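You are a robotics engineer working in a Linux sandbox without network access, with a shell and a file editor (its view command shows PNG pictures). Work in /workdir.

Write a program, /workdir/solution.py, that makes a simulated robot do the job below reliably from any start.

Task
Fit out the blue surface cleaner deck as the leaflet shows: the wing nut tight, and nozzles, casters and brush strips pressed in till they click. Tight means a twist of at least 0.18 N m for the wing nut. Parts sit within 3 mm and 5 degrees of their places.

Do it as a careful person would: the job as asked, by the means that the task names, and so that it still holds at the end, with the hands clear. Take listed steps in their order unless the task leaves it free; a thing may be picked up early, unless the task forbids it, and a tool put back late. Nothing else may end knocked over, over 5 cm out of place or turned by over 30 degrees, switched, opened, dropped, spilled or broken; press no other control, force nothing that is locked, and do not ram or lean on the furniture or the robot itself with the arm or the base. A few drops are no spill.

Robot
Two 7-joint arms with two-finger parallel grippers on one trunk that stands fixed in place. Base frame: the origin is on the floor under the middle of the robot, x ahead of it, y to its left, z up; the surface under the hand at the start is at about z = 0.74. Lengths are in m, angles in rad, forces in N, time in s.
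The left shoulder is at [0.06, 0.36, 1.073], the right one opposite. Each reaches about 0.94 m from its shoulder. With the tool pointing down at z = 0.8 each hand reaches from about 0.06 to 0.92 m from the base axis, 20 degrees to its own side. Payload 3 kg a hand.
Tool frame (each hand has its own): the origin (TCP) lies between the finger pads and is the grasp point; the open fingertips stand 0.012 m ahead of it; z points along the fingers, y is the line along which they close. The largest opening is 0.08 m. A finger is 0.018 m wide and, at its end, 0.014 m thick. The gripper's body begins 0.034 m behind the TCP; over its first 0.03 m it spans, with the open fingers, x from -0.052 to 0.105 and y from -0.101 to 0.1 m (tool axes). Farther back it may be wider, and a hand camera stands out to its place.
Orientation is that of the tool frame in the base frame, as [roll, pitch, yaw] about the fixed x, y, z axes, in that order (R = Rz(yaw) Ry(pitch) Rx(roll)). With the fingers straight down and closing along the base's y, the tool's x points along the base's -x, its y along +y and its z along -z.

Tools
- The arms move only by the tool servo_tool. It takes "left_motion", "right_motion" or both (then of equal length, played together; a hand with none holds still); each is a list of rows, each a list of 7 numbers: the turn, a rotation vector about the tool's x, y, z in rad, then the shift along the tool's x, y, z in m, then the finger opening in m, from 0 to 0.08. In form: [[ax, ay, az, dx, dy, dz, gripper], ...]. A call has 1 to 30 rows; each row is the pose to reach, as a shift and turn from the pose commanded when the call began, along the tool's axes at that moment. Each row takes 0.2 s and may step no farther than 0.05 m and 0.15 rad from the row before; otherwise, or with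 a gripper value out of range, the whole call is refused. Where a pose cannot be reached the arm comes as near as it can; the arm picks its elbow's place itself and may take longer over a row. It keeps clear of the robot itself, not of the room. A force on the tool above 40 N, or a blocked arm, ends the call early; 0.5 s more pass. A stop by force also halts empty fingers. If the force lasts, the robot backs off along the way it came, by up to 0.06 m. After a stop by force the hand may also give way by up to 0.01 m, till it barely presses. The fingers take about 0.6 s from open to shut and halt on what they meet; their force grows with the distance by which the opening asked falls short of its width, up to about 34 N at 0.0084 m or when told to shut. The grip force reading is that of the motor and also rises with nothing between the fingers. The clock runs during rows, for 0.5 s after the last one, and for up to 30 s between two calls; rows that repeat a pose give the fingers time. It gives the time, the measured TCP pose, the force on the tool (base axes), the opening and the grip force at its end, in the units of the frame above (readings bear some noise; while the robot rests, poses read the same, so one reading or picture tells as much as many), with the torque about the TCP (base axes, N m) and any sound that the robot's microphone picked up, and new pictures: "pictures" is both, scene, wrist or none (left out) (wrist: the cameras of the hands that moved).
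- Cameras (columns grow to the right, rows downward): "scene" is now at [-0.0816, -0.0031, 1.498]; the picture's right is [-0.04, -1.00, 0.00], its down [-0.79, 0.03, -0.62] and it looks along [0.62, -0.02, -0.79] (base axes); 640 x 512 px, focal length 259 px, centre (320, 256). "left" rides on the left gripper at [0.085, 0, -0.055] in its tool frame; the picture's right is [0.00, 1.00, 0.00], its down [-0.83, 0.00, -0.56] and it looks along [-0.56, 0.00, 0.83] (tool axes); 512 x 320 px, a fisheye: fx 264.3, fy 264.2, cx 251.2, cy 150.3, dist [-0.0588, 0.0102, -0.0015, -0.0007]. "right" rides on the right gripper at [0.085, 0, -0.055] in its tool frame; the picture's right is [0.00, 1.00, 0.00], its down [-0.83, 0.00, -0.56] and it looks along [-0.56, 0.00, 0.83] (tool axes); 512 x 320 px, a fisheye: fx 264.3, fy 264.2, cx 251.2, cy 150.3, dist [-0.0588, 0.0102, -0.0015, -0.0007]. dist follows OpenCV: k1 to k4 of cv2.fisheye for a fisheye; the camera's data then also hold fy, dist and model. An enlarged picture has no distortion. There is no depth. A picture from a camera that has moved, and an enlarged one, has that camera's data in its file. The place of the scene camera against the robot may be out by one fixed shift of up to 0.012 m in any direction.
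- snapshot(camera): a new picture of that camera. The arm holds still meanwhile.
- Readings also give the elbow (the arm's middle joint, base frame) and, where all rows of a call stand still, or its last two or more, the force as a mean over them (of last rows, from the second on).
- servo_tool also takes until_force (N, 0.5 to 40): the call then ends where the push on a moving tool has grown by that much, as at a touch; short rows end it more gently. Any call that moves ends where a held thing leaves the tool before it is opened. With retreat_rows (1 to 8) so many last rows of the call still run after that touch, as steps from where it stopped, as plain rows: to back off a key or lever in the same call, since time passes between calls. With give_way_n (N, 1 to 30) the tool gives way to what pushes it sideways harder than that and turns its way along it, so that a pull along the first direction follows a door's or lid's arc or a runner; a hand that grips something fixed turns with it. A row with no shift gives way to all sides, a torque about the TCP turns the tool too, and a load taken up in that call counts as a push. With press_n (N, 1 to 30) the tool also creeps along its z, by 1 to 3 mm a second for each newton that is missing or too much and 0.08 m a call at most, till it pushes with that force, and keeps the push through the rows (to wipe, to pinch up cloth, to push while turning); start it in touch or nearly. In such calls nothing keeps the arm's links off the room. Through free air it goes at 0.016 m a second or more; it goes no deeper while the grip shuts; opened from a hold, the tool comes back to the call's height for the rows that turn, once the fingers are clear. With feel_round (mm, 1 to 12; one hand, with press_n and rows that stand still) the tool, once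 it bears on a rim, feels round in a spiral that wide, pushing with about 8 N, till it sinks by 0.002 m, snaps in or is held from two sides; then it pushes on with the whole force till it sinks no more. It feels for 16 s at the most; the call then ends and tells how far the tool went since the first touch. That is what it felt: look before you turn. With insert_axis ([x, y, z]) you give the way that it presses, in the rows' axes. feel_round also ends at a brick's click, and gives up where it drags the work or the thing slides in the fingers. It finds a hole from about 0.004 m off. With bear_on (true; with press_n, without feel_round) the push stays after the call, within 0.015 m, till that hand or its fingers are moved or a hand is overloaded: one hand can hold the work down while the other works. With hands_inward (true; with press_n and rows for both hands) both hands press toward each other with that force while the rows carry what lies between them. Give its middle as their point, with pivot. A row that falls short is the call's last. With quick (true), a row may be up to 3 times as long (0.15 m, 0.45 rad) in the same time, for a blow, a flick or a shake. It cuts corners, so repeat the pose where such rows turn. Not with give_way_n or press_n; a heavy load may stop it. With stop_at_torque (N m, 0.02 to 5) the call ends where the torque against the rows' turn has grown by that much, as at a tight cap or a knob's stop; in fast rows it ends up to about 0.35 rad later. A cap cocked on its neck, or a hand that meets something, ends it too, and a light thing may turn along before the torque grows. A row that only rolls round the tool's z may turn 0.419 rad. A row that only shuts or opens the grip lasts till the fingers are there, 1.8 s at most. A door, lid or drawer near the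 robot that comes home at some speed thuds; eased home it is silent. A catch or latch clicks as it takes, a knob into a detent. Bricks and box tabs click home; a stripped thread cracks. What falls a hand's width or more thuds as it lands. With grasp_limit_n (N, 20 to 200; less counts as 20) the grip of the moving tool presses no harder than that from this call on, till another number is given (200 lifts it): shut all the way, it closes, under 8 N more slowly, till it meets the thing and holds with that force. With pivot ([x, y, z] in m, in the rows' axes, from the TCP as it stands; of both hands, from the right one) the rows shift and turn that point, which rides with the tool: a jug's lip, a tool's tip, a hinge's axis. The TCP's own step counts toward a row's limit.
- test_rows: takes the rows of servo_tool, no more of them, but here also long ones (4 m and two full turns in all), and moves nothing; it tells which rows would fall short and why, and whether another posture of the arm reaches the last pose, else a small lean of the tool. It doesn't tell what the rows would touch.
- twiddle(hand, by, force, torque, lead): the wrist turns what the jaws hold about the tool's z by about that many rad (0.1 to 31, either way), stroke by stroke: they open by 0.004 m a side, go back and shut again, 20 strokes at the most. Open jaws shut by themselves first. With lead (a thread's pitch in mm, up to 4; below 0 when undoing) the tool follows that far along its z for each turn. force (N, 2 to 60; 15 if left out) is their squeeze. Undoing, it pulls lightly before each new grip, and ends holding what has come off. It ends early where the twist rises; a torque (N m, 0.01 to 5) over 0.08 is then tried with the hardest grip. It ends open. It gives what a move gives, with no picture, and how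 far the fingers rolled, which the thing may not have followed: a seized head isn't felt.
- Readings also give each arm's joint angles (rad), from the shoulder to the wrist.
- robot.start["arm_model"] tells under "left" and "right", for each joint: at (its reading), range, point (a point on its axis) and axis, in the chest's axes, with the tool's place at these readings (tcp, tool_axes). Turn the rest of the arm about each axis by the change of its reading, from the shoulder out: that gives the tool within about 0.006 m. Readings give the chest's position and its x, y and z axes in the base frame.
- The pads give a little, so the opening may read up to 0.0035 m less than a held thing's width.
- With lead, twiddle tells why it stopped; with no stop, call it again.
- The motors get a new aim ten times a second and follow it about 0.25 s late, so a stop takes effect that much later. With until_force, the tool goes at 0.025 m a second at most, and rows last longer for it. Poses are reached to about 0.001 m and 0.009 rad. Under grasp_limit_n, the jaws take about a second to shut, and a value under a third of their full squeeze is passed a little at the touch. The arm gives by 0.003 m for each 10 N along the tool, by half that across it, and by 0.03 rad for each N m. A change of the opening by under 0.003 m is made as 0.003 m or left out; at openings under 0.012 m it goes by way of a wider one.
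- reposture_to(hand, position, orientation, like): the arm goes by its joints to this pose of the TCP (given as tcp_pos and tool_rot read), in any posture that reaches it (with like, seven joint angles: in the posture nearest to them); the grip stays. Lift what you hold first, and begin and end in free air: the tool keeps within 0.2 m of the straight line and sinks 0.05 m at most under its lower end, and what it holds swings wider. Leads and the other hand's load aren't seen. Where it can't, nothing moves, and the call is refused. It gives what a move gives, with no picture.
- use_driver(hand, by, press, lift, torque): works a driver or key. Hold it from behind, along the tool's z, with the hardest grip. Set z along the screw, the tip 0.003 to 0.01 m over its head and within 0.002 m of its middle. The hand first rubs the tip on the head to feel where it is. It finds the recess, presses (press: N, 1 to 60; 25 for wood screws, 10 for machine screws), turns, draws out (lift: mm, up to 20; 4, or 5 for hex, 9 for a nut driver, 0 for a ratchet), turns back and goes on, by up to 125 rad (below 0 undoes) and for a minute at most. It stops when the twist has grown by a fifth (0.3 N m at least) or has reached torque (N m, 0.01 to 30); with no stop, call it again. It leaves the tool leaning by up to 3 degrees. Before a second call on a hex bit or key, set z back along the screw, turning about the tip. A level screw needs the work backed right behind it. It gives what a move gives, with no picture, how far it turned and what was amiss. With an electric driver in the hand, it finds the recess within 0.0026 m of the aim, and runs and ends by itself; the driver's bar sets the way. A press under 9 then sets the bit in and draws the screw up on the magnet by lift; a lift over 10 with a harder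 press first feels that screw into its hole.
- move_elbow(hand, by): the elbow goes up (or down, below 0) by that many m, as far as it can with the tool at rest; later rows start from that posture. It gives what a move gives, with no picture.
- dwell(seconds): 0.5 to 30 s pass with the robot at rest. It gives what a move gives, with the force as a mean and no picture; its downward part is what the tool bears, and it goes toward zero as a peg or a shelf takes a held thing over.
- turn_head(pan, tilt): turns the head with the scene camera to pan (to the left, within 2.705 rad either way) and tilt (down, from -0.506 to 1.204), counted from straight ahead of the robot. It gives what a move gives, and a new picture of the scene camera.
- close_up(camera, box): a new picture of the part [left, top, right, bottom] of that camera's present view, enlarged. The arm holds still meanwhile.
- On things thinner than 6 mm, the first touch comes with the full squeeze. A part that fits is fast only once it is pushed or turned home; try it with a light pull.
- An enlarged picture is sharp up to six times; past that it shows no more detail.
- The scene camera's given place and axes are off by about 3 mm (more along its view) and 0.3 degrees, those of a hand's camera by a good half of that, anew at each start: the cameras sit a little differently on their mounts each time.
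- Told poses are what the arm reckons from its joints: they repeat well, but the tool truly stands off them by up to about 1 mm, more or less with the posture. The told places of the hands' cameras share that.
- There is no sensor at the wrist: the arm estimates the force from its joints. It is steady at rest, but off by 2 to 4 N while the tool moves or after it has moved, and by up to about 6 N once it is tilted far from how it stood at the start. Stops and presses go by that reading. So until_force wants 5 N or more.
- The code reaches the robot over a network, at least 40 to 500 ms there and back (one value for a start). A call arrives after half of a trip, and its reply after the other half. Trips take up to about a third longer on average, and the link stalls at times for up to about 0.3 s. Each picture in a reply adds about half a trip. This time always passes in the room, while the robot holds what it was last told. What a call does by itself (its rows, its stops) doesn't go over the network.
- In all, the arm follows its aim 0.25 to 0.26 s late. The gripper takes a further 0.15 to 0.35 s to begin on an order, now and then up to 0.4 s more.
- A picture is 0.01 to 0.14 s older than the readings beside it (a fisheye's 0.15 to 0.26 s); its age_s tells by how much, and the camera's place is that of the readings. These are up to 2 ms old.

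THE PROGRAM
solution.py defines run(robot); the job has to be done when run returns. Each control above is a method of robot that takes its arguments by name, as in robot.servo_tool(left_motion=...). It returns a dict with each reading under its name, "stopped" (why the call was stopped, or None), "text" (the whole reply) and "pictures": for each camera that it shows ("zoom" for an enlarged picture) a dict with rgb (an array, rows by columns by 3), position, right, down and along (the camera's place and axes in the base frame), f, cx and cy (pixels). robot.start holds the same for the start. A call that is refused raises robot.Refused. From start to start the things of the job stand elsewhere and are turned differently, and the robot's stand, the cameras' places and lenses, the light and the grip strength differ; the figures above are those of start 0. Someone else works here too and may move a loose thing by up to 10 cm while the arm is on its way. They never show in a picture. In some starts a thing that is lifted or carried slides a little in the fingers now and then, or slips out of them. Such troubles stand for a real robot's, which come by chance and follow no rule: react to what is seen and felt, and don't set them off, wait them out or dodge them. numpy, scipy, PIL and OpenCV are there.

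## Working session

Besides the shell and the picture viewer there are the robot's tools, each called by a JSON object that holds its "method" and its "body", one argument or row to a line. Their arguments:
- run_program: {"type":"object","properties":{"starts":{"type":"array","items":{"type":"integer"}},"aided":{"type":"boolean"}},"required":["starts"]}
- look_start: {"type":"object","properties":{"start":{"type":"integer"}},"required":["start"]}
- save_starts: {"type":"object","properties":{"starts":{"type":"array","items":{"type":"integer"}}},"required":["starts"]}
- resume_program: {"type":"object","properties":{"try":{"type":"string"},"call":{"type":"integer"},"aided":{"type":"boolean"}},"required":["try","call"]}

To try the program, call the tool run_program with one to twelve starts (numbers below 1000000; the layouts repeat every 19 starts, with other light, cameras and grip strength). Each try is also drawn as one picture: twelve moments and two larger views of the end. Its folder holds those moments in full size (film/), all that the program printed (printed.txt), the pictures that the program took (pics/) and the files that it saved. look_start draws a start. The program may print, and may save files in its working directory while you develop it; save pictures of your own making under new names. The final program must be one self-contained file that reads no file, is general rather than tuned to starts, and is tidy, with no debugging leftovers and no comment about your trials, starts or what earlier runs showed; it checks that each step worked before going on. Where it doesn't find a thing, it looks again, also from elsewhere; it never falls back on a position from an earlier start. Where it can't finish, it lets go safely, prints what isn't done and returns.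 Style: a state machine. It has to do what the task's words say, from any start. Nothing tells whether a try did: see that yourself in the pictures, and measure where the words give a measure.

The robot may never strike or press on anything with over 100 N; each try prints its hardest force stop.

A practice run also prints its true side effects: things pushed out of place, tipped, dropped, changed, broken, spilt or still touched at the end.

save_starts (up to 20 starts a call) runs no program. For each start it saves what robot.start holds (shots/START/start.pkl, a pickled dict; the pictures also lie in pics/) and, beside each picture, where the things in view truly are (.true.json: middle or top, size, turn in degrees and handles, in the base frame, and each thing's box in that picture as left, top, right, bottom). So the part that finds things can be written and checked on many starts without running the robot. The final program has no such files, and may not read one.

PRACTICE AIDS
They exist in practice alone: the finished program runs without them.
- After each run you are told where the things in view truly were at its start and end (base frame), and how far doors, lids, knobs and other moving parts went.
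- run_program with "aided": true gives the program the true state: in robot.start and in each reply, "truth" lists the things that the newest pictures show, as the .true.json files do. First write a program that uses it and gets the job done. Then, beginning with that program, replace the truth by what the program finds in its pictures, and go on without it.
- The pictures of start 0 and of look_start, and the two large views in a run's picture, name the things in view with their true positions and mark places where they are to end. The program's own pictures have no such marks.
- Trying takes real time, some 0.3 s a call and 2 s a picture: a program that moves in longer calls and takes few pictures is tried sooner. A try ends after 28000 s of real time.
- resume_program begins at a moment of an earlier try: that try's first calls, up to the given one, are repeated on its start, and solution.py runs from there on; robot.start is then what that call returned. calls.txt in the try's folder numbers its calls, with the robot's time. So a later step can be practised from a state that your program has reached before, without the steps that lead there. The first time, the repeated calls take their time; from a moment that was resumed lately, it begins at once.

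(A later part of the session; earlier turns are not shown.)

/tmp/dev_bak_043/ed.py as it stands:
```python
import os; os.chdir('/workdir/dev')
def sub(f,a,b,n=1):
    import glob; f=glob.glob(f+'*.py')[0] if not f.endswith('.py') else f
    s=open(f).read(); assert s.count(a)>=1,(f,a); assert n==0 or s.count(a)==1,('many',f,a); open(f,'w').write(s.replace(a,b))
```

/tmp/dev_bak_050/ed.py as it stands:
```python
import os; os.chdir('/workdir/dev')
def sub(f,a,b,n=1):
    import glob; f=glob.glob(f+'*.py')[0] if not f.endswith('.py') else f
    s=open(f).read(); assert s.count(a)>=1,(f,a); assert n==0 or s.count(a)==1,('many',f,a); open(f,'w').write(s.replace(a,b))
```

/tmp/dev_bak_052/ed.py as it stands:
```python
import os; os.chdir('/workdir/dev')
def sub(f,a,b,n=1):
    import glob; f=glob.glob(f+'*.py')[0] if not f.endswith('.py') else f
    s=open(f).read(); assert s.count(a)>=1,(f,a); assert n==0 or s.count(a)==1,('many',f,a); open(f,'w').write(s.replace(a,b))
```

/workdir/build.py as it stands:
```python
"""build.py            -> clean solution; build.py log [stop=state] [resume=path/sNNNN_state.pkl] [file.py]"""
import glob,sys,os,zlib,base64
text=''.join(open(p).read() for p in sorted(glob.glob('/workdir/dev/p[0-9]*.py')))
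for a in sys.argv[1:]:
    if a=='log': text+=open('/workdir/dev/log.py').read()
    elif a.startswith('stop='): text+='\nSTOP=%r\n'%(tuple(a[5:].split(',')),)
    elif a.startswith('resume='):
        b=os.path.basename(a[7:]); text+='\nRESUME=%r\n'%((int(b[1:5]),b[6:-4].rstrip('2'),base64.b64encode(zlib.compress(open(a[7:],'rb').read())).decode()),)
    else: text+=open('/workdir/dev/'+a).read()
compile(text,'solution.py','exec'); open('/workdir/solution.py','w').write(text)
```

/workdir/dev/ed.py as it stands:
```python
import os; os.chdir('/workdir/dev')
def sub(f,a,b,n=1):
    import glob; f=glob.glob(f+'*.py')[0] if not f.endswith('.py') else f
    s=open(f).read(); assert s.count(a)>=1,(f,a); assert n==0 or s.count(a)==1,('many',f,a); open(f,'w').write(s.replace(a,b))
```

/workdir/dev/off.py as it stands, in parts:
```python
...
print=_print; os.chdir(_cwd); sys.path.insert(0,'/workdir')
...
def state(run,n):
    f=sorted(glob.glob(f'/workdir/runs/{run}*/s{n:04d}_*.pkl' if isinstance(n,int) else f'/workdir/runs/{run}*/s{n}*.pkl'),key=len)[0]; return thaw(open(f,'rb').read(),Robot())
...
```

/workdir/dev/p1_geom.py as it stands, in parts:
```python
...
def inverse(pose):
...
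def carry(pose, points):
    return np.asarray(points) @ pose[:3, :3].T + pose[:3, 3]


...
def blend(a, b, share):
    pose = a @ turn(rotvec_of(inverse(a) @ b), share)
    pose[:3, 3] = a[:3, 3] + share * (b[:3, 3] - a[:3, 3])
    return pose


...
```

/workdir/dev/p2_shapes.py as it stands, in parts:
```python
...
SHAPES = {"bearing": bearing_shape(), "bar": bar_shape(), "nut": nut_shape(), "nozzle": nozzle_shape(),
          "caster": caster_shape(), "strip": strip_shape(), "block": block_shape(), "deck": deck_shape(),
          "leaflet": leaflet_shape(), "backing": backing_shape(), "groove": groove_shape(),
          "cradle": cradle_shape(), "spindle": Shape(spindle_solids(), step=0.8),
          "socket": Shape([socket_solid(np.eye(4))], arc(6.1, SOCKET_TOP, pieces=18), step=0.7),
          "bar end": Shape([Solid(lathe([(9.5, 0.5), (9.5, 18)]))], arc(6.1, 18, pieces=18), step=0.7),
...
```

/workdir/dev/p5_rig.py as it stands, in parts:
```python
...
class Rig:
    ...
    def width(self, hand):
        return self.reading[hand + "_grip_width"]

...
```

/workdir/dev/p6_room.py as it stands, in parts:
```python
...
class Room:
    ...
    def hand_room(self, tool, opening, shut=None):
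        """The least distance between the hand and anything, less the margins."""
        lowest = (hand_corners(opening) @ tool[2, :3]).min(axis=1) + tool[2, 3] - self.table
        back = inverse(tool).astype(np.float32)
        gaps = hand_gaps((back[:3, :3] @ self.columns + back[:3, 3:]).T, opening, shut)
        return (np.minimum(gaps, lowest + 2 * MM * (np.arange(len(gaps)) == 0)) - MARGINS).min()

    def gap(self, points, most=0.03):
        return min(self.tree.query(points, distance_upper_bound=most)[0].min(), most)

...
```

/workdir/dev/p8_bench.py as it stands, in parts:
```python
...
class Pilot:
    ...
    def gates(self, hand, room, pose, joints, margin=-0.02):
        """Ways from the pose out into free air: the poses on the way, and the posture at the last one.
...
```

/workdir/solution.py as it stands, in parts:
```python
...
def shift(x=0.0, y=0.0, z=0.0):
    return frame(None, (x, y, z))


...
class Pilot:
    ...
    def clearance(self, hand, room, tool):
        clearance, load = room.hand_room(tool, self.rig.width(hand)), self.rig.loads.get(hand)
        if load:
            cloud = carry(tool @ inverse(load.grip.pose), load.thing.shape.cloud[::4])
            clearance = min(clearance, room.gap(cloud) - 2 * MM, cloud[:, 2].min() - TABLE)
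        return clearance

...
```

```bash
cd /workdir; cat dev/p8_bench.py
```

```text
# ---------------------------------------------------------------- what is known of the bench

PARTS = {"bearing": 1, "bar": 1, "nut": 1, "nozzle": 2, "caster": 4, "strip": 4}
LOOK_ALIKES = (("block",), ("strip",), ("caster", "bearing"), ("bar", "nut"), ("nozzle",))


def symmetric_turns(period):
    return [turn(Z, k * period * DEG) for k in range(360 // period)]


class Bench:
    """The things on the bench, as far as the pictures have shown them.

    Hints are points that deserve a closer look; snags are points at which the fingertips have met something unseen.
    """

    def __init__(self, rig):
        self.rig, self.things, self.deck, self.cradle = rig, [], None, None
        self.hints, self.footprint, self.snags = [], [], []

    @property
    def holder(self):
        """The hand that holds the deck aside, if one does."""
        return next((hand for hand, load in self.rig.loads.items() if load.thing is self.deck), None)

    @property
    def middle(self):
        """The point of the bench under the spindle of the deck in its cradle."""
        return self.cradle.pose[:3, 3]

    @property
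    def assembly(self):
        return [self.deck] + [thing for thing in self.things if thing.fitted]

    def every(self, *kinds):
        return [thing for thing in self.things if thing.kind in kinds]

    def loose(self, *kinds):
        return [thing for thing in self.every(*kinds or PARTS) if not thing.fitted]

    def fallen(self, *kinds):
        """The loose parts that lie on the deck."""
        return [thing for thing in self.loose(*kinds)
                if thing.centre[2] > TABLE + 0.04 and norm(thing.centre - self.middle) < 0.2]

    def lacks(self, *kinds):
        return any(len(self.every(kind)) < PARTS.get(kind, 1) for kind in kinds)

    def add(self, kind, pose):
        thing = Thing(kind, pose)
        self.things.append(thing)
        self.footprint += [thing.centre[:2]] if kind in PARTS else list(carry(pose, thing.shape.corners)[:, :2])
        return thing

    def forget(self, thing):
        if thing in self.things:
            self.things.remove(thing)

    def room(self, *but):
        clouds = [thing.cloud() for thing in self.things if thing not in but]
        clouds += [[snag] for snag in self.snags if all(norm(thing.cloud() - snag).min() > 5 * MM for thing in but)]
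        return Room(TABLE, clouds + (self.rig.clouds(self.holder) if self.holder else []))

    def bare_room(self):
        """The room with no loose parts in it, and with the deck in its cradle."""
        home = self.cradle.pose @ inverse(self.deck.pose)
        return Room(TABLE, [thing.cloud() for thing in self.things if thing.kind not in ("deck", *PARTS)]
                    + [carry(home, thing.cloud()) for thing in self.assembly])

    def move_deck(self, pose):
        change = pose @ inverse(self.deck.pose)
        for thing in self.assembly:
            thing.pose = change @ thing.pose

    def overhang(self, cloud):
        """How far points that lie lower than the deck reach in under it."""
        return 0.137 - norm((cloud - self.middle)[:, :2]).min() if cloud[:, 2].mean() < TABLE + 0.04 else -np.inf

    def view(self, hand, point, radius, *but):
        """An enlarged picture; it knows what stands in the way."""
        view = self.rig.look(hand, point, radius)
        view.screens = self.rig.screens() + [(thing.shape, thing.pose) for thing in self.things if thing not in but
                                             and (thing.fitted or thing.kind in ("deck", "cradle", "block", "leaflet"))]
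        return view

    def head_view(self, picture, point, radius):
        whole = View(picture, camera_pose(picture))
        zoom = self.rig.enlarge("scene", whole.project(point), radius * whole.scale(point) * np.array([1, 0.8]))
        return View(zoom, whole.pose, self.rig.screens())

    def find_deck(self, pan, tilt):
        """Finds the deck roughly with the head's camera, and the leaflets that stand in a row behind it."""
        picture = self.rig.call("turn_head", pan=pan, tilt=tilt)["pictures"]["scene"]
        whole, looks = View(picture, camera_pose(picture)), LOOKS["deck"]
        for pixel, area in whole.blobs(looks.colour, TABLE + looks.mark[2]):
            point = whole.on_level(pixel, TABLE + looks.mark[2])
            if not self.deck and looks.areas[0] / 2 < area < looks.areas[1] and norm(point[:2]) < 1.1:
                view = self.head_view(picture, point, 0.4)
                fit = looks.search(view, view.project(point), [TABLE], 0.06)
                if fit.merit > looks.least:
                    self.deck, self.cradle = self.add("deck", fit.pose), self.add("cradle", fit.pose)
        for aside in (0, 0.66) if self.deck else ():
            point = self.deck.pose[:3, 3] + [0.29, aside, LOOKS["leaflet"].mark[2]]
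            view = self.head_view(picture, point, 0.48)
            fit = LOOKS["leaflet"].search(view, view.project(point), [TABLE], 0.14)
            if fit.merit > LOOKS["leaflet"].least:
                self.add("leaflet", fit.pose)

    def refit(self, thing, views, slack):
        """Fits a known thing anew, and tells whether it showed well enough for that."""
        looks = LOOKS[thing.kind]
        fit = looks.settle(thing.pose, views, slack)
        if fit.merit > looks.least:
            thing.pose = fit.pose
        return fit.merit > looks.least

    def confirm(self, hand, thing):
        """Fits a loose part anew from close by, unless the deck hides it; tells whether it may still be there."""
        standing = thing.pose[2, 2] > 0.995 and thing.pose[2, 3] < TABLE + 4 * MM
        looks = LOOKS[thing.kind] if standing else close_looks(thing.kind)
        view = self.view(hand, thing.centre, min(thing.shape.radius, 0.1) + 0.02)
        if view.shows(thing.cloud()[::7], thing.shape).mean() < 0.25:
            return True
        fit, pixel = looks.settle(thing.pose, [view], 6 * MM), view.project(carry(thing.pose, looks.mark))
        if fit.merit < 0.75 and thing.shape.radius < 0.06:
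            other = looks.search(view, pixel, self.floors(view, pixel), 0.01)
            fit = other if other.merit > fit.merit + 0.08 else fit
        paint = looks.paint_share(fit.pose, view)[0]
        if fit.score < min(0.48 - 0.23 * paint, 0.35) or paint < 0.2:
            return False
        thing.pose = righted(thing.kind, fit.pose, [view])
        return True

    def measure_deck(self, hand):
        """Fits the deck from above.  Its x is to be the long side of the key, and points to the right if it can."""
        deck, looks = self.deck, LOOKS["deck"]
        view = self.view(hand, deck.centre, 0.21)
        fit = looks.search(view, view.project(carry(deck.pose, looks.mark)), [TABLE], 0.03)
        if fit.merit < looks.least:
            raise Setback("the deck does not show from above")
        poses = sorted((fit.pose @ quarter for quarter in symmetric_turns(90)), key=lambda pose: pose[1, 0])
        view = self.view(hand, carry(fit.pose, (0, 0, 0.07)), 0.04, deck)
        fits = [Fit(SHAPES["spindle"], pose, [view], [0.002] * 3 + [3 * MM, 3 * MM, 0.3 * MM], (4, 2, 1, 0.5))
                for pose in poses[:2]]
        deck.pose = self.cradle.pose = poses[int(fits[1].score > fits[0].score + 0.05)]

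    def follow_deck(self, views):
        """Fits the deck however it leans and is turned, first its rim, then its lugs; tells whether it showed."""
        deck, looks = self.deck, LOOKS["deck"]

        def best(guesses, *reaches):
            fits = (Fit(deck.shape, guess, views, [0.2] * 3 + [0.03] * 3, (*reaches, 3, 1.5, 1)) for guess in guesses)
            return max(fits, key=lambda fit: fit.score)

        guesses = [shift(*offset) @ deck.pose for offset in cuboid((0, -0.03, 0.03), (0, -0.03, 0.03), (0, -0.04))]
        guesses += [looks.search(view, view.project(carry(deck.pose, looks.mark)), [TABLE + 0.015], 0.1).pose for view in views]
        pose = best(guesses + [best(guesses, 24, 12, 6).pose]).pose
        pose = pose @ turn(Z, yaw_of(inverse(pose) @ deck.pose))
        fit = best(pose @ turn(Z, yaw * DEG) for yaw in np.arange(-45, 45, 1.5))
        if fit.score > 0.38:
            self.move_deck(fit.pose)
        return fit.score > 0.38

    def cradled(self):
        distance, angle = gap_between(self.deck.pose, self.cradle.pose)
        return distance < 6 * MM and angle < 2 * DEG and abs(self.deck.pose[2, 3] - TABLE) < 2.2 * MM

    def floors(self, view, pixel):
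        """The heights of what a thing at that pixel may rest on."""
        floors = [TABLE]
        for thing in self.every("block", "deck"):
            height, half = (22, (70, 110)) if thing.kind == "block" else (DECK_FLOOR, (120, 120))
            local = carry(inverse(thing.pose), view.on_level(pixel, TABLE + (height + 12) * MM))
            if np.all(np.abs(local[:2]) < np.array(half) * MM):
                floors.append(TABLE + height * MM)
        return floors

    def has_room(self, kind, pose):
        """Whether a thing at that pose leaves the deck and the other things their room."""
        cloud = carry(pose, SHAPES[kind].cloud[::len(SHAPES[kind].cloud) // 300 + 1])
        heights = cloud[norm((cloud - self.middle)[:, :2]) < 0.119, 2] - TABLE - DECK_FLOOR * MM
        if cloud[:, 2].min() < TABLE - 4 * MM or heights.min(initial=0) < -4 * MM and heights.max() > 2 * MM:
            return False
        for thing in self.things:
            if norm(thing.centre - cloud[0]) < thing.shape.radius + 0.2:
                local = carry(inverse(thing.pose), cloud)
                depth = 1.5 * MM * (-1 if thing.kind == kind else 1)
                inside = np.any([solid.holds(local, depth) for solid in thing.shape.solids], axis=0)
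                if inside.mean() > (0.2 if thing.kind in ("block", kind) else 0.04):
                    return False
        return True

    def plausible(self, kind, fit):
        looks = LOOKS[kind]
        if fit.merit < looks.least or fit.seen < (0.7 if looks.shape.radius > 0.06 else 0.4):
            return False
        return self.has_room(kind, fit.pose) and (kind != "strip" or looks.spill(fit.pose, fit.matches[0].view) < 0.2)

    def identify(self, hand, wide, pixel, kinds):
        """Tells what a patch of colour belongs to, from enlarged pictures of it."""
        point, floors, found = wide.on_level(pixel, TABLE + 0.015), self.floors(wide, pixel), []
        close = self.view(hand, point, 0.055) if kinds[-1] in ("bearing", "nut", "nozzle") else None
        for kind in kinds:
            looks, shape = LOOKS[kind], SHAPES[kind]
            if shape.radius < 0.06:
                fit = looks.search(close, close.project(point), floors, 0.016)
            else:
                fit = looks.search(wide, pixel, floors, 0.012 if close else 0.06)
                if fit.merit > 0.7 * looks.least:
                    view = self.view(hand, carry(fit.pose, shape.centre), shape.radius + 0.025)
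                    view.known = wide.known
                    fit = looks.search(view, view.project(carry(fit.pose, looks.mark)), floors, 0.012 if close else 0.035)
            if self.plausible(kind, fit):
                found.append((fit.merit - looks.least, kind, righted(kind, fit.pose, [fit.matches[0].view])))
            elif fit.merit > 0.7 * looks.least and all(norm(point - hint) > 0.06 for hint in self.hints):
                self.hints.append(point)
        for lead, kind, pose in sorted(found, key=lambda option: option[0])[-1:]:
            if self.lacks(kind) or lead > 0.15:
                self.add(kind, pose)

    def peer(self, hand, point, kind):
        """Looks for a part by its outline alone, for in deep shade its colour does not show."""
        view = self.view(hand, point, 0.1)
        fit = LOOKS[kind].search(view, view.project(point), [TABLE], 0.08)
        if self.plausible(kind, fit):
            self.add(kind, fit.pose)

    def explained(self, view, colour):
        """The pixels of the hands, and of the known things that bear a colour."""
        known = [(thing.shape, thing.pose) for thing in self.things if thing.kind == "leaflet" or colour == "bright"
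                 or thing.kind in LOOKS and LOOKS[thing.kind].colour == colour]
        return np.any([view.outline(shape, pose, 7 * MM) for shape, pose in known + self.rig.screens()], axis=0)

    def unexplained(self, view, colour, areas):
        """The middle pixels of the patches of a colour that belong to nothing known."""
        skip = self.explained(view, colour)
        for thing in self.every("deck", "cradle", "block") if colour == "black" else ():
            skip |= view.outline(thing.shape, thing.pose, 12 * MM)
        for pixel, area in view.blobs(colour, TABLE + 0.015, skip):
            point = view.on_level(pixel, TABLE + 0.015)
            if areas[0] < area < areas[1] and np.all(np.abs(point - self.middle - 0.05 * X)[:2] < (0.3, 0.6)):
                yield pixel

    def stray(self, kind, views):
        """The fit of a part that lies anyhow, if views from several sides show one."""
        looks = close_looks(kind)
        strange = [view.masks[looks.colour] & ~self.explained(view, looks.colour) for view in views]
        strange = [cv2.morphologyEx(np.uint8(mask), cv2.MORPH_OPEN, np.ones((2, 2))) > 0 for mask in strange]
        fit = looks.anyhow(views, strange, lambda pose: self.has_room(kind, pose))
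        if fit and kind == "bearing" and fit.pose[2, 2] < 0:
            fit.pose = fit.pose @ turn_about(looks.shape.centre, np.pi * X)
        elif fit:
            fit.pose = righted(kind, fit.pose, views)
        return fit

    def notice(self, hand):
        """Brings the list of things up to date with all that a hand camera shows."""
        wide = self.view(hand, carry(self.rig.camera(hand), 0.3 * Z), 1)
        for leaflet in self.every("leaflet"):
            self.refit(leaflet, [wide], 0.016)
        for thing in self.loose(*PARTS, "block"):
            share, count = LOOKS[thing.kind].paint_share(thing.pose, wide)
            if count > len(thing.shape.paint) / 4 and share < 0.1:
                looks = LOOKS[thing.kind]
                fit = looks.settle(thing.pose, [self.view(hand, thing.centre, thing.shape.radius + 0.03)], 6 * MM)
                if fit.seen > 0.7 and fit.merit < 0.7 * looks.least:
                    self.forget(thing)
        for kinds in LOOK_ALIKES:
            tried = []
            areas = min(LOOKS[kind].areas[0] for kind in kinds), max(LOOKS[kind].areas[1] for kind in kinds)
            while len(tried) < 12 and self.lacks(*kinds):
                wide.known = [(thing.shape, thing.pose) for thing in self.things]
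                fresh = [pixel for pixel in self.unexplained(wide, LOOKS[kinds[0]].colour, areas)
                         if all(norm(pixel - old) > 6 for old in tried)]
                if not fresh:
                    break
                tried.append(fresh[0])
                self.identify(hand, wide, fresh[0], kinds)
        for pixel in self.unexplained(wide, "bright", LOOKS["stand"].areas):
            self.try_bright(hand, wide, pixel)

    def try_bright(self, hand, wide, pixel):
        """Tells whether a bright patch is the stand, or the bearing, whose thin red ring may not show from afar."""
        if self.lacks("stand"):
            fit = LOOKS["stand"].search(wide, pixel, [TABLE], 0.012)
            if self.plausible("stand", fit):
                self.add("stand", fit.pose)
        if self.lacks("bearing") and LOOKS["bearing"].search(wide, pixel, self.floors(wide, pixel), 0.008).score > 0.4:
            self.identify(hand, wide, pixel, ("bearing",))

    def free_spots(self, hand, away):
        """Places on the bench, among the things that were found on it, the roomiest and handiest first."""
        hull = ConvexHull(self.footprint)
        grid = cuboid(*(np.arange(low, high, 0.01) for low, high in zip(hull.min_bound, hull.max_bound)), (TABLE,))
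        grid = grid[(grid[:, :2] @ hull.equations[:, :2].T + hull.equations[:, 2]).max(axis=1) < -0.015]
        room = np.min([cKDTree(thing.cloud()[:, :2]).query(grid[:, :2])[0] - 0.02 * (thing.kind in ("deck", "leaflet"))
                       for thing in self.things + [Thing("deck", self.cradle.pose)]], axis=0)
        merit = (np.minimum(room, 0.08) - 0.08 * norm(grid - [0.5, 0.15 * self.rig.arms[hand].side, TABLE])
                 + np.minimum(norm(grid - away), 0.1))
        spots = []
        for spot in grid[np.argsort(-merit)]:
            if len(spots) < 80 and all(norm(spot - other) > (0.05 if len(spots) < 16 else 0.025) for other in spots):
                spots.append(spot)
        return spots


# ---------------------------------------------------------------- getting about

GATE = TABLE + 0.24


class Pilot:
    """Takes a hand and its load from place to place, clear of everything.

    It keeps a list of the poses at which a hand has failed, so that they are not planned again.
    """

    def __init__(self, rig, bench):
        self.rig, self.bench, self.failed = rig, bench, []

    def meeting_point(self):
        return [np.clip(self.bench.middle[0] - 0.06, 0.45, 0.56), 0, GATE]

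    def room(self, hand):
        return Room(TABLE, [thing.cloud() for thing in self.bench.things] + self.rig.clouds(OTHER[hand]))

    def clearance(self, hand, room, tool):
        clearance, load = room.hand_room(tool, self.rig.width(hand)), self.rig.loads.get(hand)
        if load:
            cloud = carry(tool @ inverse(load.grip.pose), load.thing.shape.cloud[::4])
            clearance = min(clearance, room.gap(cloud) - 2 * MM, cloud[:, 2].min() - TABLE)
        return clearance

    def follow(self, hand, room, start, joints, goal, margin=-0.02):
        """The posture at the end of the straight way to the goal, if that is clear and within reach."""
        distance, angle = gap_between(start, goal)
        count = int(max(distance / 0.02, angle / 0.15)) + 1
        least = min(self.clearance(hand, room, start), self.clearance(hand, room, goal), 7 * MM) - 1.5 * MM
        for k in range(1, count + 1):
            tool = blend(start, goal, k / count)
            (joints,), (reached,) = self.rig.arms[hand].track(joints[None], tool, margin)
            if not reached or self.clearance(hand, room, tool) < least:
                return None
        return joints

    def gates(self, hand, room, pose, joints, margin=-0.02):
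        """Ways from the pose out into free air: the poses on the way, and the posture at the last one.

        A load is not held high near the bench's front edge, if there is a way in from it.
        """
        home = unit((self.rig.arms[hand].shoulder - pose[:3, 3]) * [1, 1, 0])
        ways = [(higher, backed(pose, back), pull)
                for higher, back, pull in itertools.product((0, 0.08), (0, 0.08), (0, 0.06, 0.13, 0.22))]
        inward = self.bench.middle[0] - 0.05 - pose[0, 3] if hand in self.rig.loads else 0
        if inward > 0.03 and pose[2, 3] < GATE - 0.1:
            ways[:0] = [(0, shift(inward, 0, up) @ pose, 0) for up in (0.02, 0.06, 0.1)]
        for higher, corner, pull in ways:
            gate = shift(*pull * home) @ raised(corner, max(GATE - corner[2, 3], 0) + higher)
            posture = self.follow(hand, room, pose, joints, corner, margin)
            if posture is not None and self.clearance(hand, room, gate) > 0.018:
                posture = self.follow(hand, room, corner, posture, gate, margin)
                if posture is not None:
                    yield [gate] if alike(corner, pose) else [corner, gate], posture

    def swing_clear(self, hand, room, start, end):
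        """Whether the arm can go from one posture to the other by its joints."""
        arm, other = self.rig.arms[hand], OTHER[hand]
        postures = np.linspace(start, end, int(np.abs(end - start).max() / 0.07) + 3)
        tools = arm.chain(postures)[2]
        apart = cKDTree(link_points(self.rig.arms[other], self.rig.joints(other))).query(link_points(arm, postures))[0]
        return (tools[:, 2, 3].min() > GATE - 0.07 and apart.min() > min(2 * LINK_RADIUS, apart[[0, -1]].min() - 0.01)
                and room.arm_clear(arm, postures[1:-1]).all()
                and all(self.clearance(hand, room, tool) > 0.012 for tool in tools))

    def vias(self, hand, start, end):
        """Easy postures high over the bench, ever farther from the middle of the direct way."""
        arm, spread = self.rig.arms[hand], np.linspace(0.15, 1, 4000)[:, None]
        postures = (start + end) / 2 + spread * np.random.default_rng(0).standard_normal((len(spread), 7))
        offset = arm.chain(postures)[2][:, :3, 3] - [0.5, 0.1 * arm.side, GATE + 0.12]
        good = np.all(np.abs(offset) < (0.2, 0.45, 0.12), axis=1) & (arm.room(postures) > 0.2) & (arm.strain(postures) < 2)
        return postures[good][:60]

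    def rest(self, hand):
        """The pose and posture in which an arm waits, out of the other's way."""
        arm = self.rig.arms[hand]
        pose = shift(0.3, 0.68 * arm.side, TABLE + 0.34) @ DOWN
        postures = arm.postures(pose)
        return pose, postures[arm.strain(postures).argmin()]

    def travel(self, hand, pose, joints):
        if OTHER[hand] not in self.rig.loads:
            self.park(OTHER[hand])
        self.failed.append((hand, pose))
        self.go(hand, pose, joints)
        self.failed.pop()

    def go(self, hand, pose, joints):
        rig, arm = self.rig, self.rig.arms[hand]
        room, here, now = self.room(hand), rig.tool(hand), rig.joints(hand)
        if gap_between(here, pose)[0] < 0.15:
            posture = self.follow(hand, room, here, now, pose)
            if posture is not None and np.abs(posture - joints).max() < 0.5:
                return rig.glide(hand, pose)
        outs = list(self.gates(hand, room, here, now)) or list(self.gates(hand, room, here, now, -0.6))
        ins = list(self.gates(hand, room, pose, joints))
        pairs = sorted(itertools.product(range(len(outs)), range(len(ins))), key=sum)
        routes = itertools.chain(((a, b, []) for a, b in pairs[:30]),
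                                 ((a, b, [via]) for a, b in pairs[:3] for via in self.vias(hand, outs[a][1], ins[b][1])))
        for a, b, vias in routes:
            (way_out, first), (way_in, last) = outs[a], ins[b]
            postures = [first, *vias, last]
            if all(self.swing_clear(hand, room, *ends) for ends in zip(postures, postures[1:])):
                if gap_between(here, way_out[-1])[0] > 5 * MM:
                    rig.glide(hand, *way_out)
                for via in vias:
                    rig.swing_to(hand, arm.chain(via)[2], via)
                rig.swing_to(hand, way_in[-1], last)
                return rig.glide(hand, *way_in[-2::-1], pose)
        raise Setback(f"the {hand} arm finds no clear way")

    def park(self, hand):
        pose, joints = self.rest(hand)
        if gap_between(self.rig.tool(hand), pose)[0] > 0.03:
            self.go(hand, pose, joints)

    def aim(self, point, eye):
        """Brings the camera of a free hand to about that eye, looking at the point; tells which hand it is."""
        rig, room, options = self.rig, self.bench.room(), []
        for pull in (0, 0.1, 0.2):
            for hand in (hand for hand in HANDS if hand not in rig.loads):
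                arm = rig.arms[hand]
                at = eye + pull * unit((arm.shoulder - eye) * [1, 1, 0])
                for roll in symmetric_turns(30):
                    tool = shift(*at) @ swing(-Z, unit(point - at)) @ roll @ DOWN @ inverse(rig.mount[hand])
                    postures = arm.postures(tool)
                    if len(postures) and room.hand_room(tool, OPEN) > 0.012:
                        costs = arm.strain(postures) + 0.05 * np.sum((postures - rig.joints(hand)) ** 2, axis=1)
                        costs += 99 * ~room.arm_clear(arm, postures) - 1.5 * arm.side * (point - self.bench.middle)[1]
                        options.append((costs.min(), hand, tool, postures[costs.argmin()]))
            for cost, hand, tool, joints in sorted(options, key=lambda option: option[0])[:1]:
                if cost < 8:
                    self.travel(hand, tool, joints)
                    if rig.opening[hand] < OPEN:
                        rig.stay(hand, opening=OPEN)
                    return hand
        return None
```

```bash
cd /workdir; cat lg.sh ll.sh; sed -n 1108,1124p runs/055_start37/calls.txt | cut -c1-260; ls runs/055_start37 | grep -E "^s11[01]" ; cat dev/off.py
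```

```text
#!/bin/bash
# lg.sh RUN [from-call] [to-call] : brief log
awk -v a=${2:-0} -v b=${3:-99999} '$1>=a && $1<=b' /workdir/runs/$1*/log.txt | grep -E "== (pick|hand_over|seat|lay_down|make_room|search|lift_deck|uncover|lower_deck|check_deck|tighten|give_up)|##|Error" | cut -c1-150 | sed 's/  */ /g'
#!/bin/bash
awk -v a=${2:-0} -v b=${3:-99999} '$1>=a && $1<=b' /workdir/runs/$1*/log.txt | sed "s/[a-z]* joints allow.*]//" | cut -c1-5,12-190 | sed 's/  */ /g'
1108 2491.5 s close_up
1109 2499.3 s reposture_to
1110 2501.0 s servo_tool
1111 2501.1 s close_up
1112 2502.9 s servo_tool
1113 2504.6 s servo_tool
1114 2505.9 s servo_tool
1115 2507.7 s servo_tool
1116 2510.2 s servo_tool
1117 2512.8 s reposture_to
1118 2515.5 s reposture_to
1119 2517.3 s servo_tool
1120 2518.6 s servo_tool
1121 2522.4 s servo_tool
1122 2524.5 s reposture_to
1123 2526.5 s reposture_to
1124 2528.4 s servo_tool
s1104_choose.pkl
s1104_search.pkl
s1108_choose.pkl
s1108_pick.pkl
s1115_route.pkl
s1115_seat.pkl
import glob,os,sys,pickle,time
_cwd=os.getcwd(); os.makedirs('/tmp/off',exist_ok=True); os.chdir('/tmp/off')
for _f in sorted(glob.glob('/workdir/dev/p[0-9]*.py')): exec(compile(open(_f).read(),_f,'exec'))
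_src=open('/workdir/dev/log.py').read()
exec(_src[:_src.index('@wrap(Fit')]); exec(_src[_src.index('class P('):_src.index('STATES=')])
print=_print; os.chdir(_cwd); sys.path.insert(0,'/workdir')
from mont import mont
class Robot:
    class Refused(Exception): pass
def state(run,n):
    f=sorted(glob.glob(f'/workdir/runs/{run}*/s{n:04d}_*.pkl' if isinstance(n,int) else f'/workdir/runs/{run}*/s{n}*.pkl'),key=len)[0]; return thaw(open(f,'rb').read(),Robot())
def getview(run,n):
    d=pickle.load(open(glob.glob(f'/workdir/runs/{run}*/v{n:04d}.pkl')[0],'rb')); d['rgb']=cv2.imdecode(d['png'],1)
    v=View(d,d['pose'],[(SHAPES[s] if isinstance(s,str) else hand_shape(s),p) for s,p in d['screens']]); v.fits=d['fits']; return v
```

```bash
cd /workdir; cat dev/p5_rig.py; sed -n 1,90p dev/p6_room.py
```

```text
# ---------------------------------------------------------------- the robot's controls, in terms of poses

OPEN = 0.08


class Setback(Exception):
    """Something went otherwise than planned."""


def fisheye_pixel(picture, local):
    """Where a hand camera shows a point that is given in its own axes."""
    off = np.arctan2(norm(local[:2]), local[2])
    bent = off * (1 + sum(k * off ** (2 * n + 2) for n, k in enumerate(picture["dist"])))
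    return np.array([picture["cx"], picture["cy"]]) + picture["f"] * bent * unit(local[:2])


def pad_shape():
    """The edges of the open finger pads that face the hand camera."""
    pad = (line((8.9, 9.5, -5.7), (8.9, 9.5, 9), X, -Y) + line((8.9, 2, -6.2), (8.9, 8.5, -6.2), X, -Z)
           + line((-8.9, 2, -6.2), (-8.9, 6.5, -6.2), -Z, X))
    lines = [edge * [1, side, 1] for edge in moved(shift(y=OPEN / MM / 2), pad) for side in (1, -1)]
    return Shape([Solid(cuboid((-9, 9), (-1, 1), (-6, 12)), drawn=False, hides=False)], lines, step=0.5)


class Load:
    """A thing in a hand: the grip, and the width that the fingers read when they took it."""

    def __init__(self, thing, grip, width):
        self.thing, self.grip, self.width = thing, grip, width


class Rig:
    def __init__(self, robot):
        self.robot, self.reading = robot, dict(robot.start)
        self.lenses = robot.start["pictures"]
        self.arms = {hand: Arm(robot.start, hand) for hand in HANDS}
        self.opening = {hand: OPEN for hand in HANDS}
        self.mount = {hand: inverse(self.tool(hand)) @ camera_pose(self.lenses[hand]) for hand in HANDS}
        self.loads, self.clicks = {}, 0

    def call(self, control, **arguments):
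        reply = getattr(self.robot, control)(**arguments)
        self.reading.update(reply)
        self.clicks += any(word in line for line in reply["text"].splitlines() if "heard" in line
                           for word in ("snap", "click"))
        for hand in self.emptied():
            raise Setback(f"the {self.loads[hand].thing.kind} has slipped out of the {hand} hand")
        return reply

    def emptied(self):
        """The hands that have lost their loads."""
        return [hand for hand, load in self.loads.items() if self.width(hand) < min(load.width / 2, 4 * MM)]

    def tool(self, hand):
        return frame(Rotation.from_euler("xyz", self.reading[hand + "_tool_rot"]).as_matrix(),
                     self.reading[hand + "_tcp_pos"])

    def joints(self, hand):
        return np.array(self.reading[hand + "_joint angles"])

    def width(self, hand):
        return self.reading[hand + "_grip_width"]

    def load_pose(self, hand):
        return self.tool(hand) @ inverse(self.loads[hand].grip.pose)

    def clouds(self, hand):
        """Points on a hand and its load."""
        clouds = [carry(self.tool(hand), hand_cloud(round(self.width(hand) / MM)))]
        return clouds + [carry(self.load_pose(hand), load.thing.shape.cloud) for who, load in self.loads.items() if who == hand]

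    def screens(self):
        """The hands and their loads, as they hide things from a camera."""
        return ([(hand_shape(self.width(hand)), self.tool(hand)) for hand in HANDS]
                + [(close_looks(load.thing.kind).shape, self.load_pose(hand)) for hand, load in self.loads.items()])

    def play(self, hand, poses, openings=None, **options):
        """One row for each of these poses."""
        steps = inverse(self.tool(hand)) @ np.array(poses)
        openings = np.clip(np.broadcast_to(self.opening[hand] if openings is None else openings, len(steps)), 0, OPEN)
        self.opening[hand] = openings[-1]
        rows = np.column_stack([rotvec_of(steps), steps[:, :3, 3], openings])
        return self.call("servo_tool", **{hand + "_motion": rows.tolist()}, **options)

    def glide(self, hand, *goals, step=0.04, rest=1, opening=None, **options):
        """Moves the tool along straight lines through these poses.  Only a touch that is asked for may stop it."""
        path = [self.tool(hand)]
        for goal in goals:
            start = path[-1]
            distance, angle = gap_between(start, goal)
            count = int(max(distance / step, angle / min(0.13, 8 * step))) + 1
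            path += [blend(start, goal, (k + 1) / count) for k in range(count)]
        path = path[1:] + path[-1:] * rest
        for first in range(0, len(path), 30):
            if self.play(hand, path[first:first + 30], opening, **options)["stopped"]:
                break
        if not options and 2.5 * MM < gap_between(self.tool(hand), goals[-1])[0] < 0.02:
            self.play(hand, [blend(self.tool(hand), goals[-1], share) for share in (0.5, 1, 1)])
        distance, angle = gap_between(self.tool(hand), goals[-1])
        if not options and (distance > 8 * MM or angle > 5 * DEG):
            raise Setback(f"the {hand} hand did not get where it was sent")
        return distance

    def stay(self, hand, rows=1, opening=None, **options):
        """Rows that stand still: to work the fingers, or to press."""
        return self.play(hand, [self.tool(hand)] * rows, opening, **options)

    def swing_to(self, hand, pose, joints, most=1.5):
        """Goes to the pose by the joints, in pieces in which none of them turns by more than most."""
        start = self.joints(hand)
        count = int(np.abs(joints - start).max() / most) + 1
        for k in range(1, count + 1):
            like = start + (joints - start) * k / count
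            goal = pose if k == count else self.arms[hand].chain(like)[2]
            try:
                reply = self.call("reposture_to", hand=hand, position=goal[:3, 3].tolist(), like=like.tolist(),
                                  orientation=Rotation.from_matrix(goal[:3, :3]).as_euler("xyz").tolist())
            except self.robot.Refused:
                if most > 0.5:
                    return self.swing_to(hand, pose, joints, most / 2)
                self.glide(hand, goal)
            else:
                if reply["stopped"]:
                    raise Setback(f"the {hand} arm was stopped on its way")

    def enlarge(self, camera, middle, half):
        """An enlarged part of a camera's picture."""
        size = np.array(self.lenses[camera]["rgb"].shape[1::-1])
        half = np.minimum(half, size / 2)
        middle = np.clip(middle, half, size - half)
        box = np.round([*(middle - half), *(middle + half)]).astype(int).tolist()
        return self.call("close_up", camera=camera, box=box)["pictures"]["zoom"]

    def camera(self, hand):
        return self.tool(hand) @ self.mount[hand]

    def look(self, hand, point, radius):
        """A view of all within that radius of the point."""
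        camera, lens = self.camera(hand), self.lenses[hand]
        local = carry(inverse(camera), point)
        half = np.clip(lens["f"] * np.arctan(radius / norm(local)), 30, 165)
        return View(self.enlarge(hand, fisheye_pixel(lens, local), np.array([half, 0.625 * half])), camera)

    def calibrate(self, hand):
        """Finds how the hand camera truly sits, from where it shows the open finger pads."""
        views = []
        for side in (-1, 1):
            local = carry(inverse(self.mount[hand]), [0, side * (OPEN / 2 + 4 * MM), 0])
            picture = dict(self.enlarge(hand, fisheye_pixel(self.lenses[hand], local), np.array([45, 45])))
            rgb = np.asarray(picture["rgb"], float)
            picture["rgb"] = 3 * np.minimum(rgb, 2.2 * np.percentile(rgb.mean(axis=2), 6) + 15)
            views.append(View(picture, self.mount[hand]))
        pads, offsets = pad_shape(), np.array([0, -4, 4, -8, 8]) * MM
        fit = max((Fit(pads, shift(*offset), views, [3 * MM] * 6, (4, 2, 1, 0.5)) for offset in cuboid(offsets, offsets, offsets)),
                  key=lambda fit: fit.score * fit.seen)
        if fit.score > 0.6:
            self.mount[hand] = inverse(fit.pose) @ self.mount[hand]


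# ---------------------------------------------------------------- keeping clear of things

# Boxes in the tool frame, in mm: x from, to; y from, to; z from, to; the margin to keep.  The hand is the
# same on both sides of y = 0.  The first three are a finger, whose y counts from the face of its pad.
HAND_BOXES = MM * np.array([(-9, 9, 0, 14.5, -6.2, 12.2, 0.9), (-10, 10, 0, 21, -15, -6, 1.5),
                            (-10.5, 10.5, 0, 26.5, -35, -15, 1.5), (-21, 21, 0, 101, -110, -34, 4),
                            (-32, 32, 0, 101, -110, -70, 5), (-53, -20, 0, 17, -100, -44, 5),
                            (76, 99, 0, 13, -85, -50, 5), (95, 112, 0, 13, -85, -60, 5),
                            (20, 90, 0, 13, -100, -72, 5), (-62, 62, 0, 62, -155, -107, 8),
                            (-48, 48, 0, 48, -250, -107, 8)])
MARGINS = HAND_BOXES[:, 6]
LINK_RADIUS = 0.075


def tilt_of(tool):
    return np.arccos(np.clip(-tool[2, 2], -1, 1))


def hand_boxes(opening, shut=None):
    """Low and high corners of the hand's boxes; the fingers fill their way from opening to shut."""
    low, high = HAND_BOXES[:, 0:6:2].copy(), HAND_BOXES[:, 1:6:2].copy()
    low[:3, 1] += (opening if shut is None else shut) / 2
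    high[:3, 1] += opening / 2
    return low, high


def hand_corners(opening):
    low, high = hand_boxes(opening)
    picks = cuboid((0, 1), (0, 1), (0, 1))
    corners = low[:, None] + picks * (high - low)[:, None]
    return np.concatenate([corners, corners * [1, -1, 1]], axis=1)


@functools.lru_cache(maxsize=64)
def hand_cloud(opening_mm):
    """Points on the hand's surface, in the tool frame."""
    clouds = []
    for k, (low, high) in enumerate(zip(*hand_boxes(opening_mm * MM))):
        counts = ((high - low) / (3 * MM if k < 3 else 9 * MM)).astype(int) + 2
        grid = cuboid(*(np.linspace(a, b, n) for a, b, n in zip(low, high, counts)))
        clouds.append(grid[np.any((grid == low) | (grid == high), axis=1)])
    cloud = np.concatenate(clouds)
    return np.concatenate([cloud, cloud * [1, -1, 1]])


def hand_gaps(local, opening, shut=None):
    """For each of the hand's boxes, the distance of the nearest of these points of the tool frame; inside, below 0."""
    local = local[(np.abs(local[:, 0] - 0.025) < 0.11) & (np.abs(local[:, 1]) < 0.125) & (local[:, 2] < 0.035)]
    if not len(local):
        return np.full(len(HAND_BOXES), 0.03)
    local = np.column_stack([local[:, 0], np.abs(local[:, 1]), local[:, 2]]).T.astype(np.float32)
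    low, high = (corner.astype(np.float32)[..., None] for corner in hand_boxes(opening, shut))
    low[3:, 1] = -1
    beyond = np.maximum(low - local, local - high)
    outside = np.maximum(beyond, 0)
    return (np.sqrt(np.sum(outside * outside, axis=1)) + np.minimum(beyond.max(axis=1), 0)).min(axis=1)


def hand_shape(opening):
    """The fingers as they hide things from a camera."""
    outline = [(0, 12.2), (13, 12.2), (15, -6), (26.5, -24), (26.5, -36), (0, -36)]
    fingers = [[(x, side * (y + opening / MM / 2), z) for x in (-9.6, 9.6) for y, z in outline] for side in (-1, 1)]
    body = cuboid((-21, 21), (-101, 101), (-110, -35))
    return Screen([Solid(corners) for corners in fingers + [body]])


def link_points(arm, joints):
    """Middles of balls that cover an arm from its shoulder to its wrist."""
    points = arm.chain(joints)[0][..., [1, 2, 3, 5, 6], :]
    shares = np.array([0.25, 0.5, 0.75, 1.0])[:, None, None]
    between = points[..., None, :-1, :] * (1 - shares) + points[..., None, 1:, :] * shares
    return between.reshape(*points.shape[:-2], -1, 3)


class Thing:
    def __init__(self, kind, pose):
        self.kind, self.shape, self.pose, self.fitted = kind, SHAPES[kind], pose, False

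    @property
    def centre(self):
        return carry(self.pose, self.shape.centre)

    def cloud(self):
        return carry(self.pose, self.shape.cloud)


class Room:
    """What a hand, its load and its arm have to keep clear of."""
```

```bash
cd /workdir; ./ll.sh 055_start37 1112 1130 | cut -c1-200; cat > /tmp/t1.py <<'E'
exec(open('/workdir/dev/off.py').read())
np.set_printoptions(precision=3,suppress=True)
job=state('055_start37','1115_seat')
rig,b,p=job.rig,job.bench,job.pilot
v=job.visit; hand=v.hand
print(hand,'hover',v.hover,'\nmiddle',b.middle)
room=p.room(hand)
print('strip centre at seat',carry(v.part,SHAPES['strip'].centre))
for way,post in itertools.islice(p.gates(hand,room,v.hover,v.joints),4):
    print([w[:3,3] for w in way])
    a=way[0]
    for s in np.linspace(0,1,6):
        t=blend(v.hover,a,s)
        load=rig.loads[hand]
        cloud=carry(t@inverse(load.grip.pose),load.thing.shape.cloud)
        print('  ',t[:3,3],round(room.hand_room(t,rig.width(hand)),4),round(room.gap(cloud),4),cloud[:,2].min().round(4))
print([(t.kind,t.centre,t.fitted) for t in b.things])
E
python /tmp/t1.py
```

```text
1112 servo l dt 1.9 [0.4921, 0.2464, 0.79] F [-0.6, 1.3, -0.7] Tz 0.04 w 0.0238 j7 -0.105 
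1113 servo l {'until_force': 10} dt 1.7 [0.4932, 0.2468, 0.768] F [-1.0, 0.1, -0.5] Tz 0.16 w 0.0238 j7 -0.045 
1114 servo l dt 1.3 [0.4933, 0.2468, 0.7681] F [-0.8, 0.1, -0.5] Tz 0.14 w 0.0075 j7 -0.047 
1114 - strip [0.492 0.218 0.758]
1115 servo l dt 1.8 [0.4928, 0.247, 0.8279] F [-1.6, -0.1, -2.2] Tz 0.0 w 0.0075 j7 -0.222 
1115 == route
1115 == seat strip left tilt 0 cost 0.7 at [0.339, -0.043, 0.837] spot [126.0, 24.0, 20.0] w 8 
1116 servo l dt 2.5 [0.4921, 0.2459, 0.9796] F [-1.9, 0.4, -1.2] Tz 0.08 w 0.0075 j7 -0.817 
1117 repos l dt 2.6 [0.473, 0.0989, 0.9733] F [-1.7, 3.2, -3.3] Tz 0.15 w 0.0075 j7 -2.157 
1118 repos l dt 2.7 [0.4157, -0.0434, 0.9796] F [-2.1, 3.7, -1.8] Tz 0.05 w 0.0075 j7 -3.499 
1119 servo l dt 1.8 [0.3474, -0.0429, 0.8684] F [22.5, -3.7, -1.7] Tz -0.15 w 0.0078 j7 -3.17 
1120 servo l dt 1.3 [0.331, -0.0425, 0.8641] F [-1.2, 0.1, 0.2] Tz 0.03 w 0.0075 j7 -3.173 
1120 ## seat: the left hand did not get where it was sent
1120 == recover
1120 == route
1120 == lay_down
1121 servo l dt 3.8 [0.4161, -0.0434, 0.9802] F [-1.2, 0.6, -1.5] Tz 0.06 w 0.0075 j7 -3.482 
1122 repos l dt 2.1 [0.4873, 0.0891, 0.9512] F [-0.4, 0.3, -3.5] Tz 0.1 w 0.0075 j7 -2.784 
1123 repos l dt 2.0 [0.5242, 0.2166, 0.9803] F [-1.0, 2.0, -2.9] Tz 0.19 w 0.0075 j7 -2.105 
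1124 servo l dt 1.9 [0.5245, 0.2153, 0.8171] F [-2.4, 1.9, -1.2] Tz 0.2 w 0.0075 j7 -2.239 
1125 servo l dt 1.0 [0.5252, 0.2164, 0.7835] F [-2.0, -2.0, -1.5] Tz 0.0 w 0.0075 j7 -2.306 
1126 servo l {'until_force': 6} dt 2.1 [0.5251, 0.2166, 0.7687] F [-1.9, 0.7, 0.3] Tz 0.15 w 0.0075 j7 -2.314 stopped in row 7 (left hand): the force on the tool changed by as m
1127 servo l dt 1.3 [0.5251, 0.2166, 0.7687] F [-1.7, 0.5, -0.2] Tz 0.15 w 0.0177 j7 -2.314 
1128 servo l dt 1.7 [0.5245, 0.2162, 0.8289] F [-1.7, 2.2, -3.4] Tz 0.03 w 0.0177 j7 -2.239 
1128 - strip [0.497 0.218 0.759]
1128 == choose
1128 == search
1129 servo l dt 2.2 [0.5254, 0.2172, 0.9804] F [-1.9, 1.6, -2.7] Tz 0.05 w 0.0177 j7 -2.103 
1130 repos l dt 2.3 [0.4777, 0.1836, 0.9803] F [-2.6, 1.2, -4.1] Tz -0.06 w 0.0177 j7 -1.002 
left hover [[ 0.193 -0.981  0.001  0.339]
 [-0.981 -0.193  0.002 -0.043]
 [-0.001 -0.002 -1.     0.866]
 [ 0.     0.     0.     1.   ]] 
middle [ 0.465 -0.019  0.74 ]
strip centre at seat [ 0.355 -0.019  0.827]
[array([ 0.415, -0.043,  0.886]), array([ 0.415, -0.043,  0.98 ])]
   [ 0.339 -0.043  0.866] 0.058 0.0043 0.8381
   [ 0.355 -0.043  0.87 ] 0.0623 0.0046 0.8421
   [ 0.37  -0.043  0.874] 0.0613 0.0137 0.8461
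   [ 0.385 -0.043  0.878] 0.0599 0.0222 0.8501
   [ 0.4   -0.043  0.882] 0.0819 0.0292 0.8541
   [ 0.415 -0.043  0.886] 0.0835 0.0258 0.8581
[array([ 0.415, -0.043,  0.926]), array([ 0.415, -0.043,  0.98 ])]
   [ 0.339 -0.043  0.866] 0.058 0.0043 0.8381
   [ 0.355 -0.043  0.878] 0.0653 0.0066 0.8501
   [ 0.37  -0.043  0.89 ] 0.022 0.0218 0.8621
   [ 0.385 -0.043  0.902] 0.022 0.03 0.8741
   [ 0.4   -0.043  0.914] 0.022 0.03 0.8861
   [ 0.415 -0.043  0.926] 0.022 0.03 0.8981
[array([ 0.415, -0.043,  0.966]), array([ 0.415, -0.043,  0.98 ])]
   [ 0.339 -0.043  0.866] 0.058 0.0043 0.8381
   [ 0.355 -0.043  0.886] 0.0782 0.0137 0.8581
   [ 0.37  -0.043  0.906] 0.022 0.03 0.8781
   [ 0.385 -0.043  0.926] 0.022 0.03 0.8981
   [ 0.4   -0.043  0.946] 0.022 0.03 0.9181
   [ 0.415 -0.043  0.966] 0.022 0.03 0.9381
[('deck', array([ 0.465, -0.019,  0.806]), False), ('cradle', array([ 0.465, -0.019,  0.761]), False), ('leaflet', array([0.766, 0.035, 0.873]), False), ('leaflet', array([0.761, 0.675, 0.873]), False), ('block', array([ 0.485, -0.246,  0.751]), False), ('stand', array([0.43 , 0.514, 0.78 ]), False), ('bearing', array([ 0.465, -0.019,  0.797]), True), ('bar', array([ 0.465, -0.02 ,  0.81 ]), True), ('nut', array([ 0.465, -0.02 ,  0.827]), True), ('nozzle', array([ 0.465, -0.112,  0.82 ]), True), ('nozzle', array([0.465, 0.072, 0.82 ]), True), ('caster', array([ 0.583, -0.141,  0.821]), True), ('caster', array([0.582, 0.093, 0.821]), True), ('caster', array([ 0.348, -0.142,  0.821]), True), ('caster', array([0.348, 0.092, 0.821]), True), ('strip', array([ 0.575, -0.018,  0.827]), True), ('strip', array([ 0.465, -0.13 ,  0.827]), True), ('strip', array([0.465, 0.092, 0.827]), True)]
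```

```bash
cd /workdir/dev; cp -r /workdir/dev /tmp/dev_bak_055 2>/dev/null; python - <<'E'
from ed import *
sub('p8','''            ways[:0] = [(0, shift(inward, 0, up) @ pose, 0) for up in (0.02, 0.06, 0.1)]
''','''            corners = [shift(inward, 0, up) @ pose for up in (0.02, 0.06, 0.1)]
            ways[:0] = [(0, corner, 0) for corner in corners
                        if all(self.clearance(hand, room, blend(pose, corner, k / 12)) > 0.018 for k in range(13))]
''')
sub('p8','if there is a way in from it.','if there is a wide way in from it.')
E
cd /workdir; python /tmp/t1.py | head -20; python build.py log; wc -l solution.py
```

```text
left hover [[ 0.193 -0.981  0.001  0.339]
 [-0.981 -0.193  0.002 -0.043]
 [-0.001 -0.002 -1.     0.866]
 [ 0.     0.     0.     1.   ]] 
middle [ 0.465 -0.019  0.74 ]
strip centre at seat [ 0.355 -0.019  0.827]
[('deck', array([ 0.465, -0.019,  0.806]), False), ('cradle', array([ 0.465, -0.019,  0.761]), False), ('leaflet', array([0.766, 0.035, 0.873]), False), ('leaflet', array([0.761, 0.675, 0.873]), False), ('block', array([ 0.485, -0.246,  0.751]), False), ('stand', array([0.43 , 0.514, 0.78 ]), False), ('bearing', array([ 0.465, -0.019,  0.797]), True), ('bar', array([ 0.465, -0.02 ,  0.81 ]), True), ('nut', array([ 0.465, -0.02 ,  0.827]), True), ('nozzle', array([ 0.465, -0.112,  0.82 ]), True), ('nozzle', array([0.465, 0.072, 0.82 ]), True), ('caster', array([ 0.583, -0.141,  0.821]), True), ('caster', array([0.582, 0.093, 0.821]), True), ('caster', array([ 0.348, -0.142,  0.821]), True), ('caster', array([0.348, 0.092, 0.821]), True), ('strip', array([ 0.575, -0.018,  0.827]), True), ('strip', array([ 0.465, -0.13 ,  0.827]), True), ('strip', array([0.465, 0.092, 0.827]), True)]
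2885 solution.py
```

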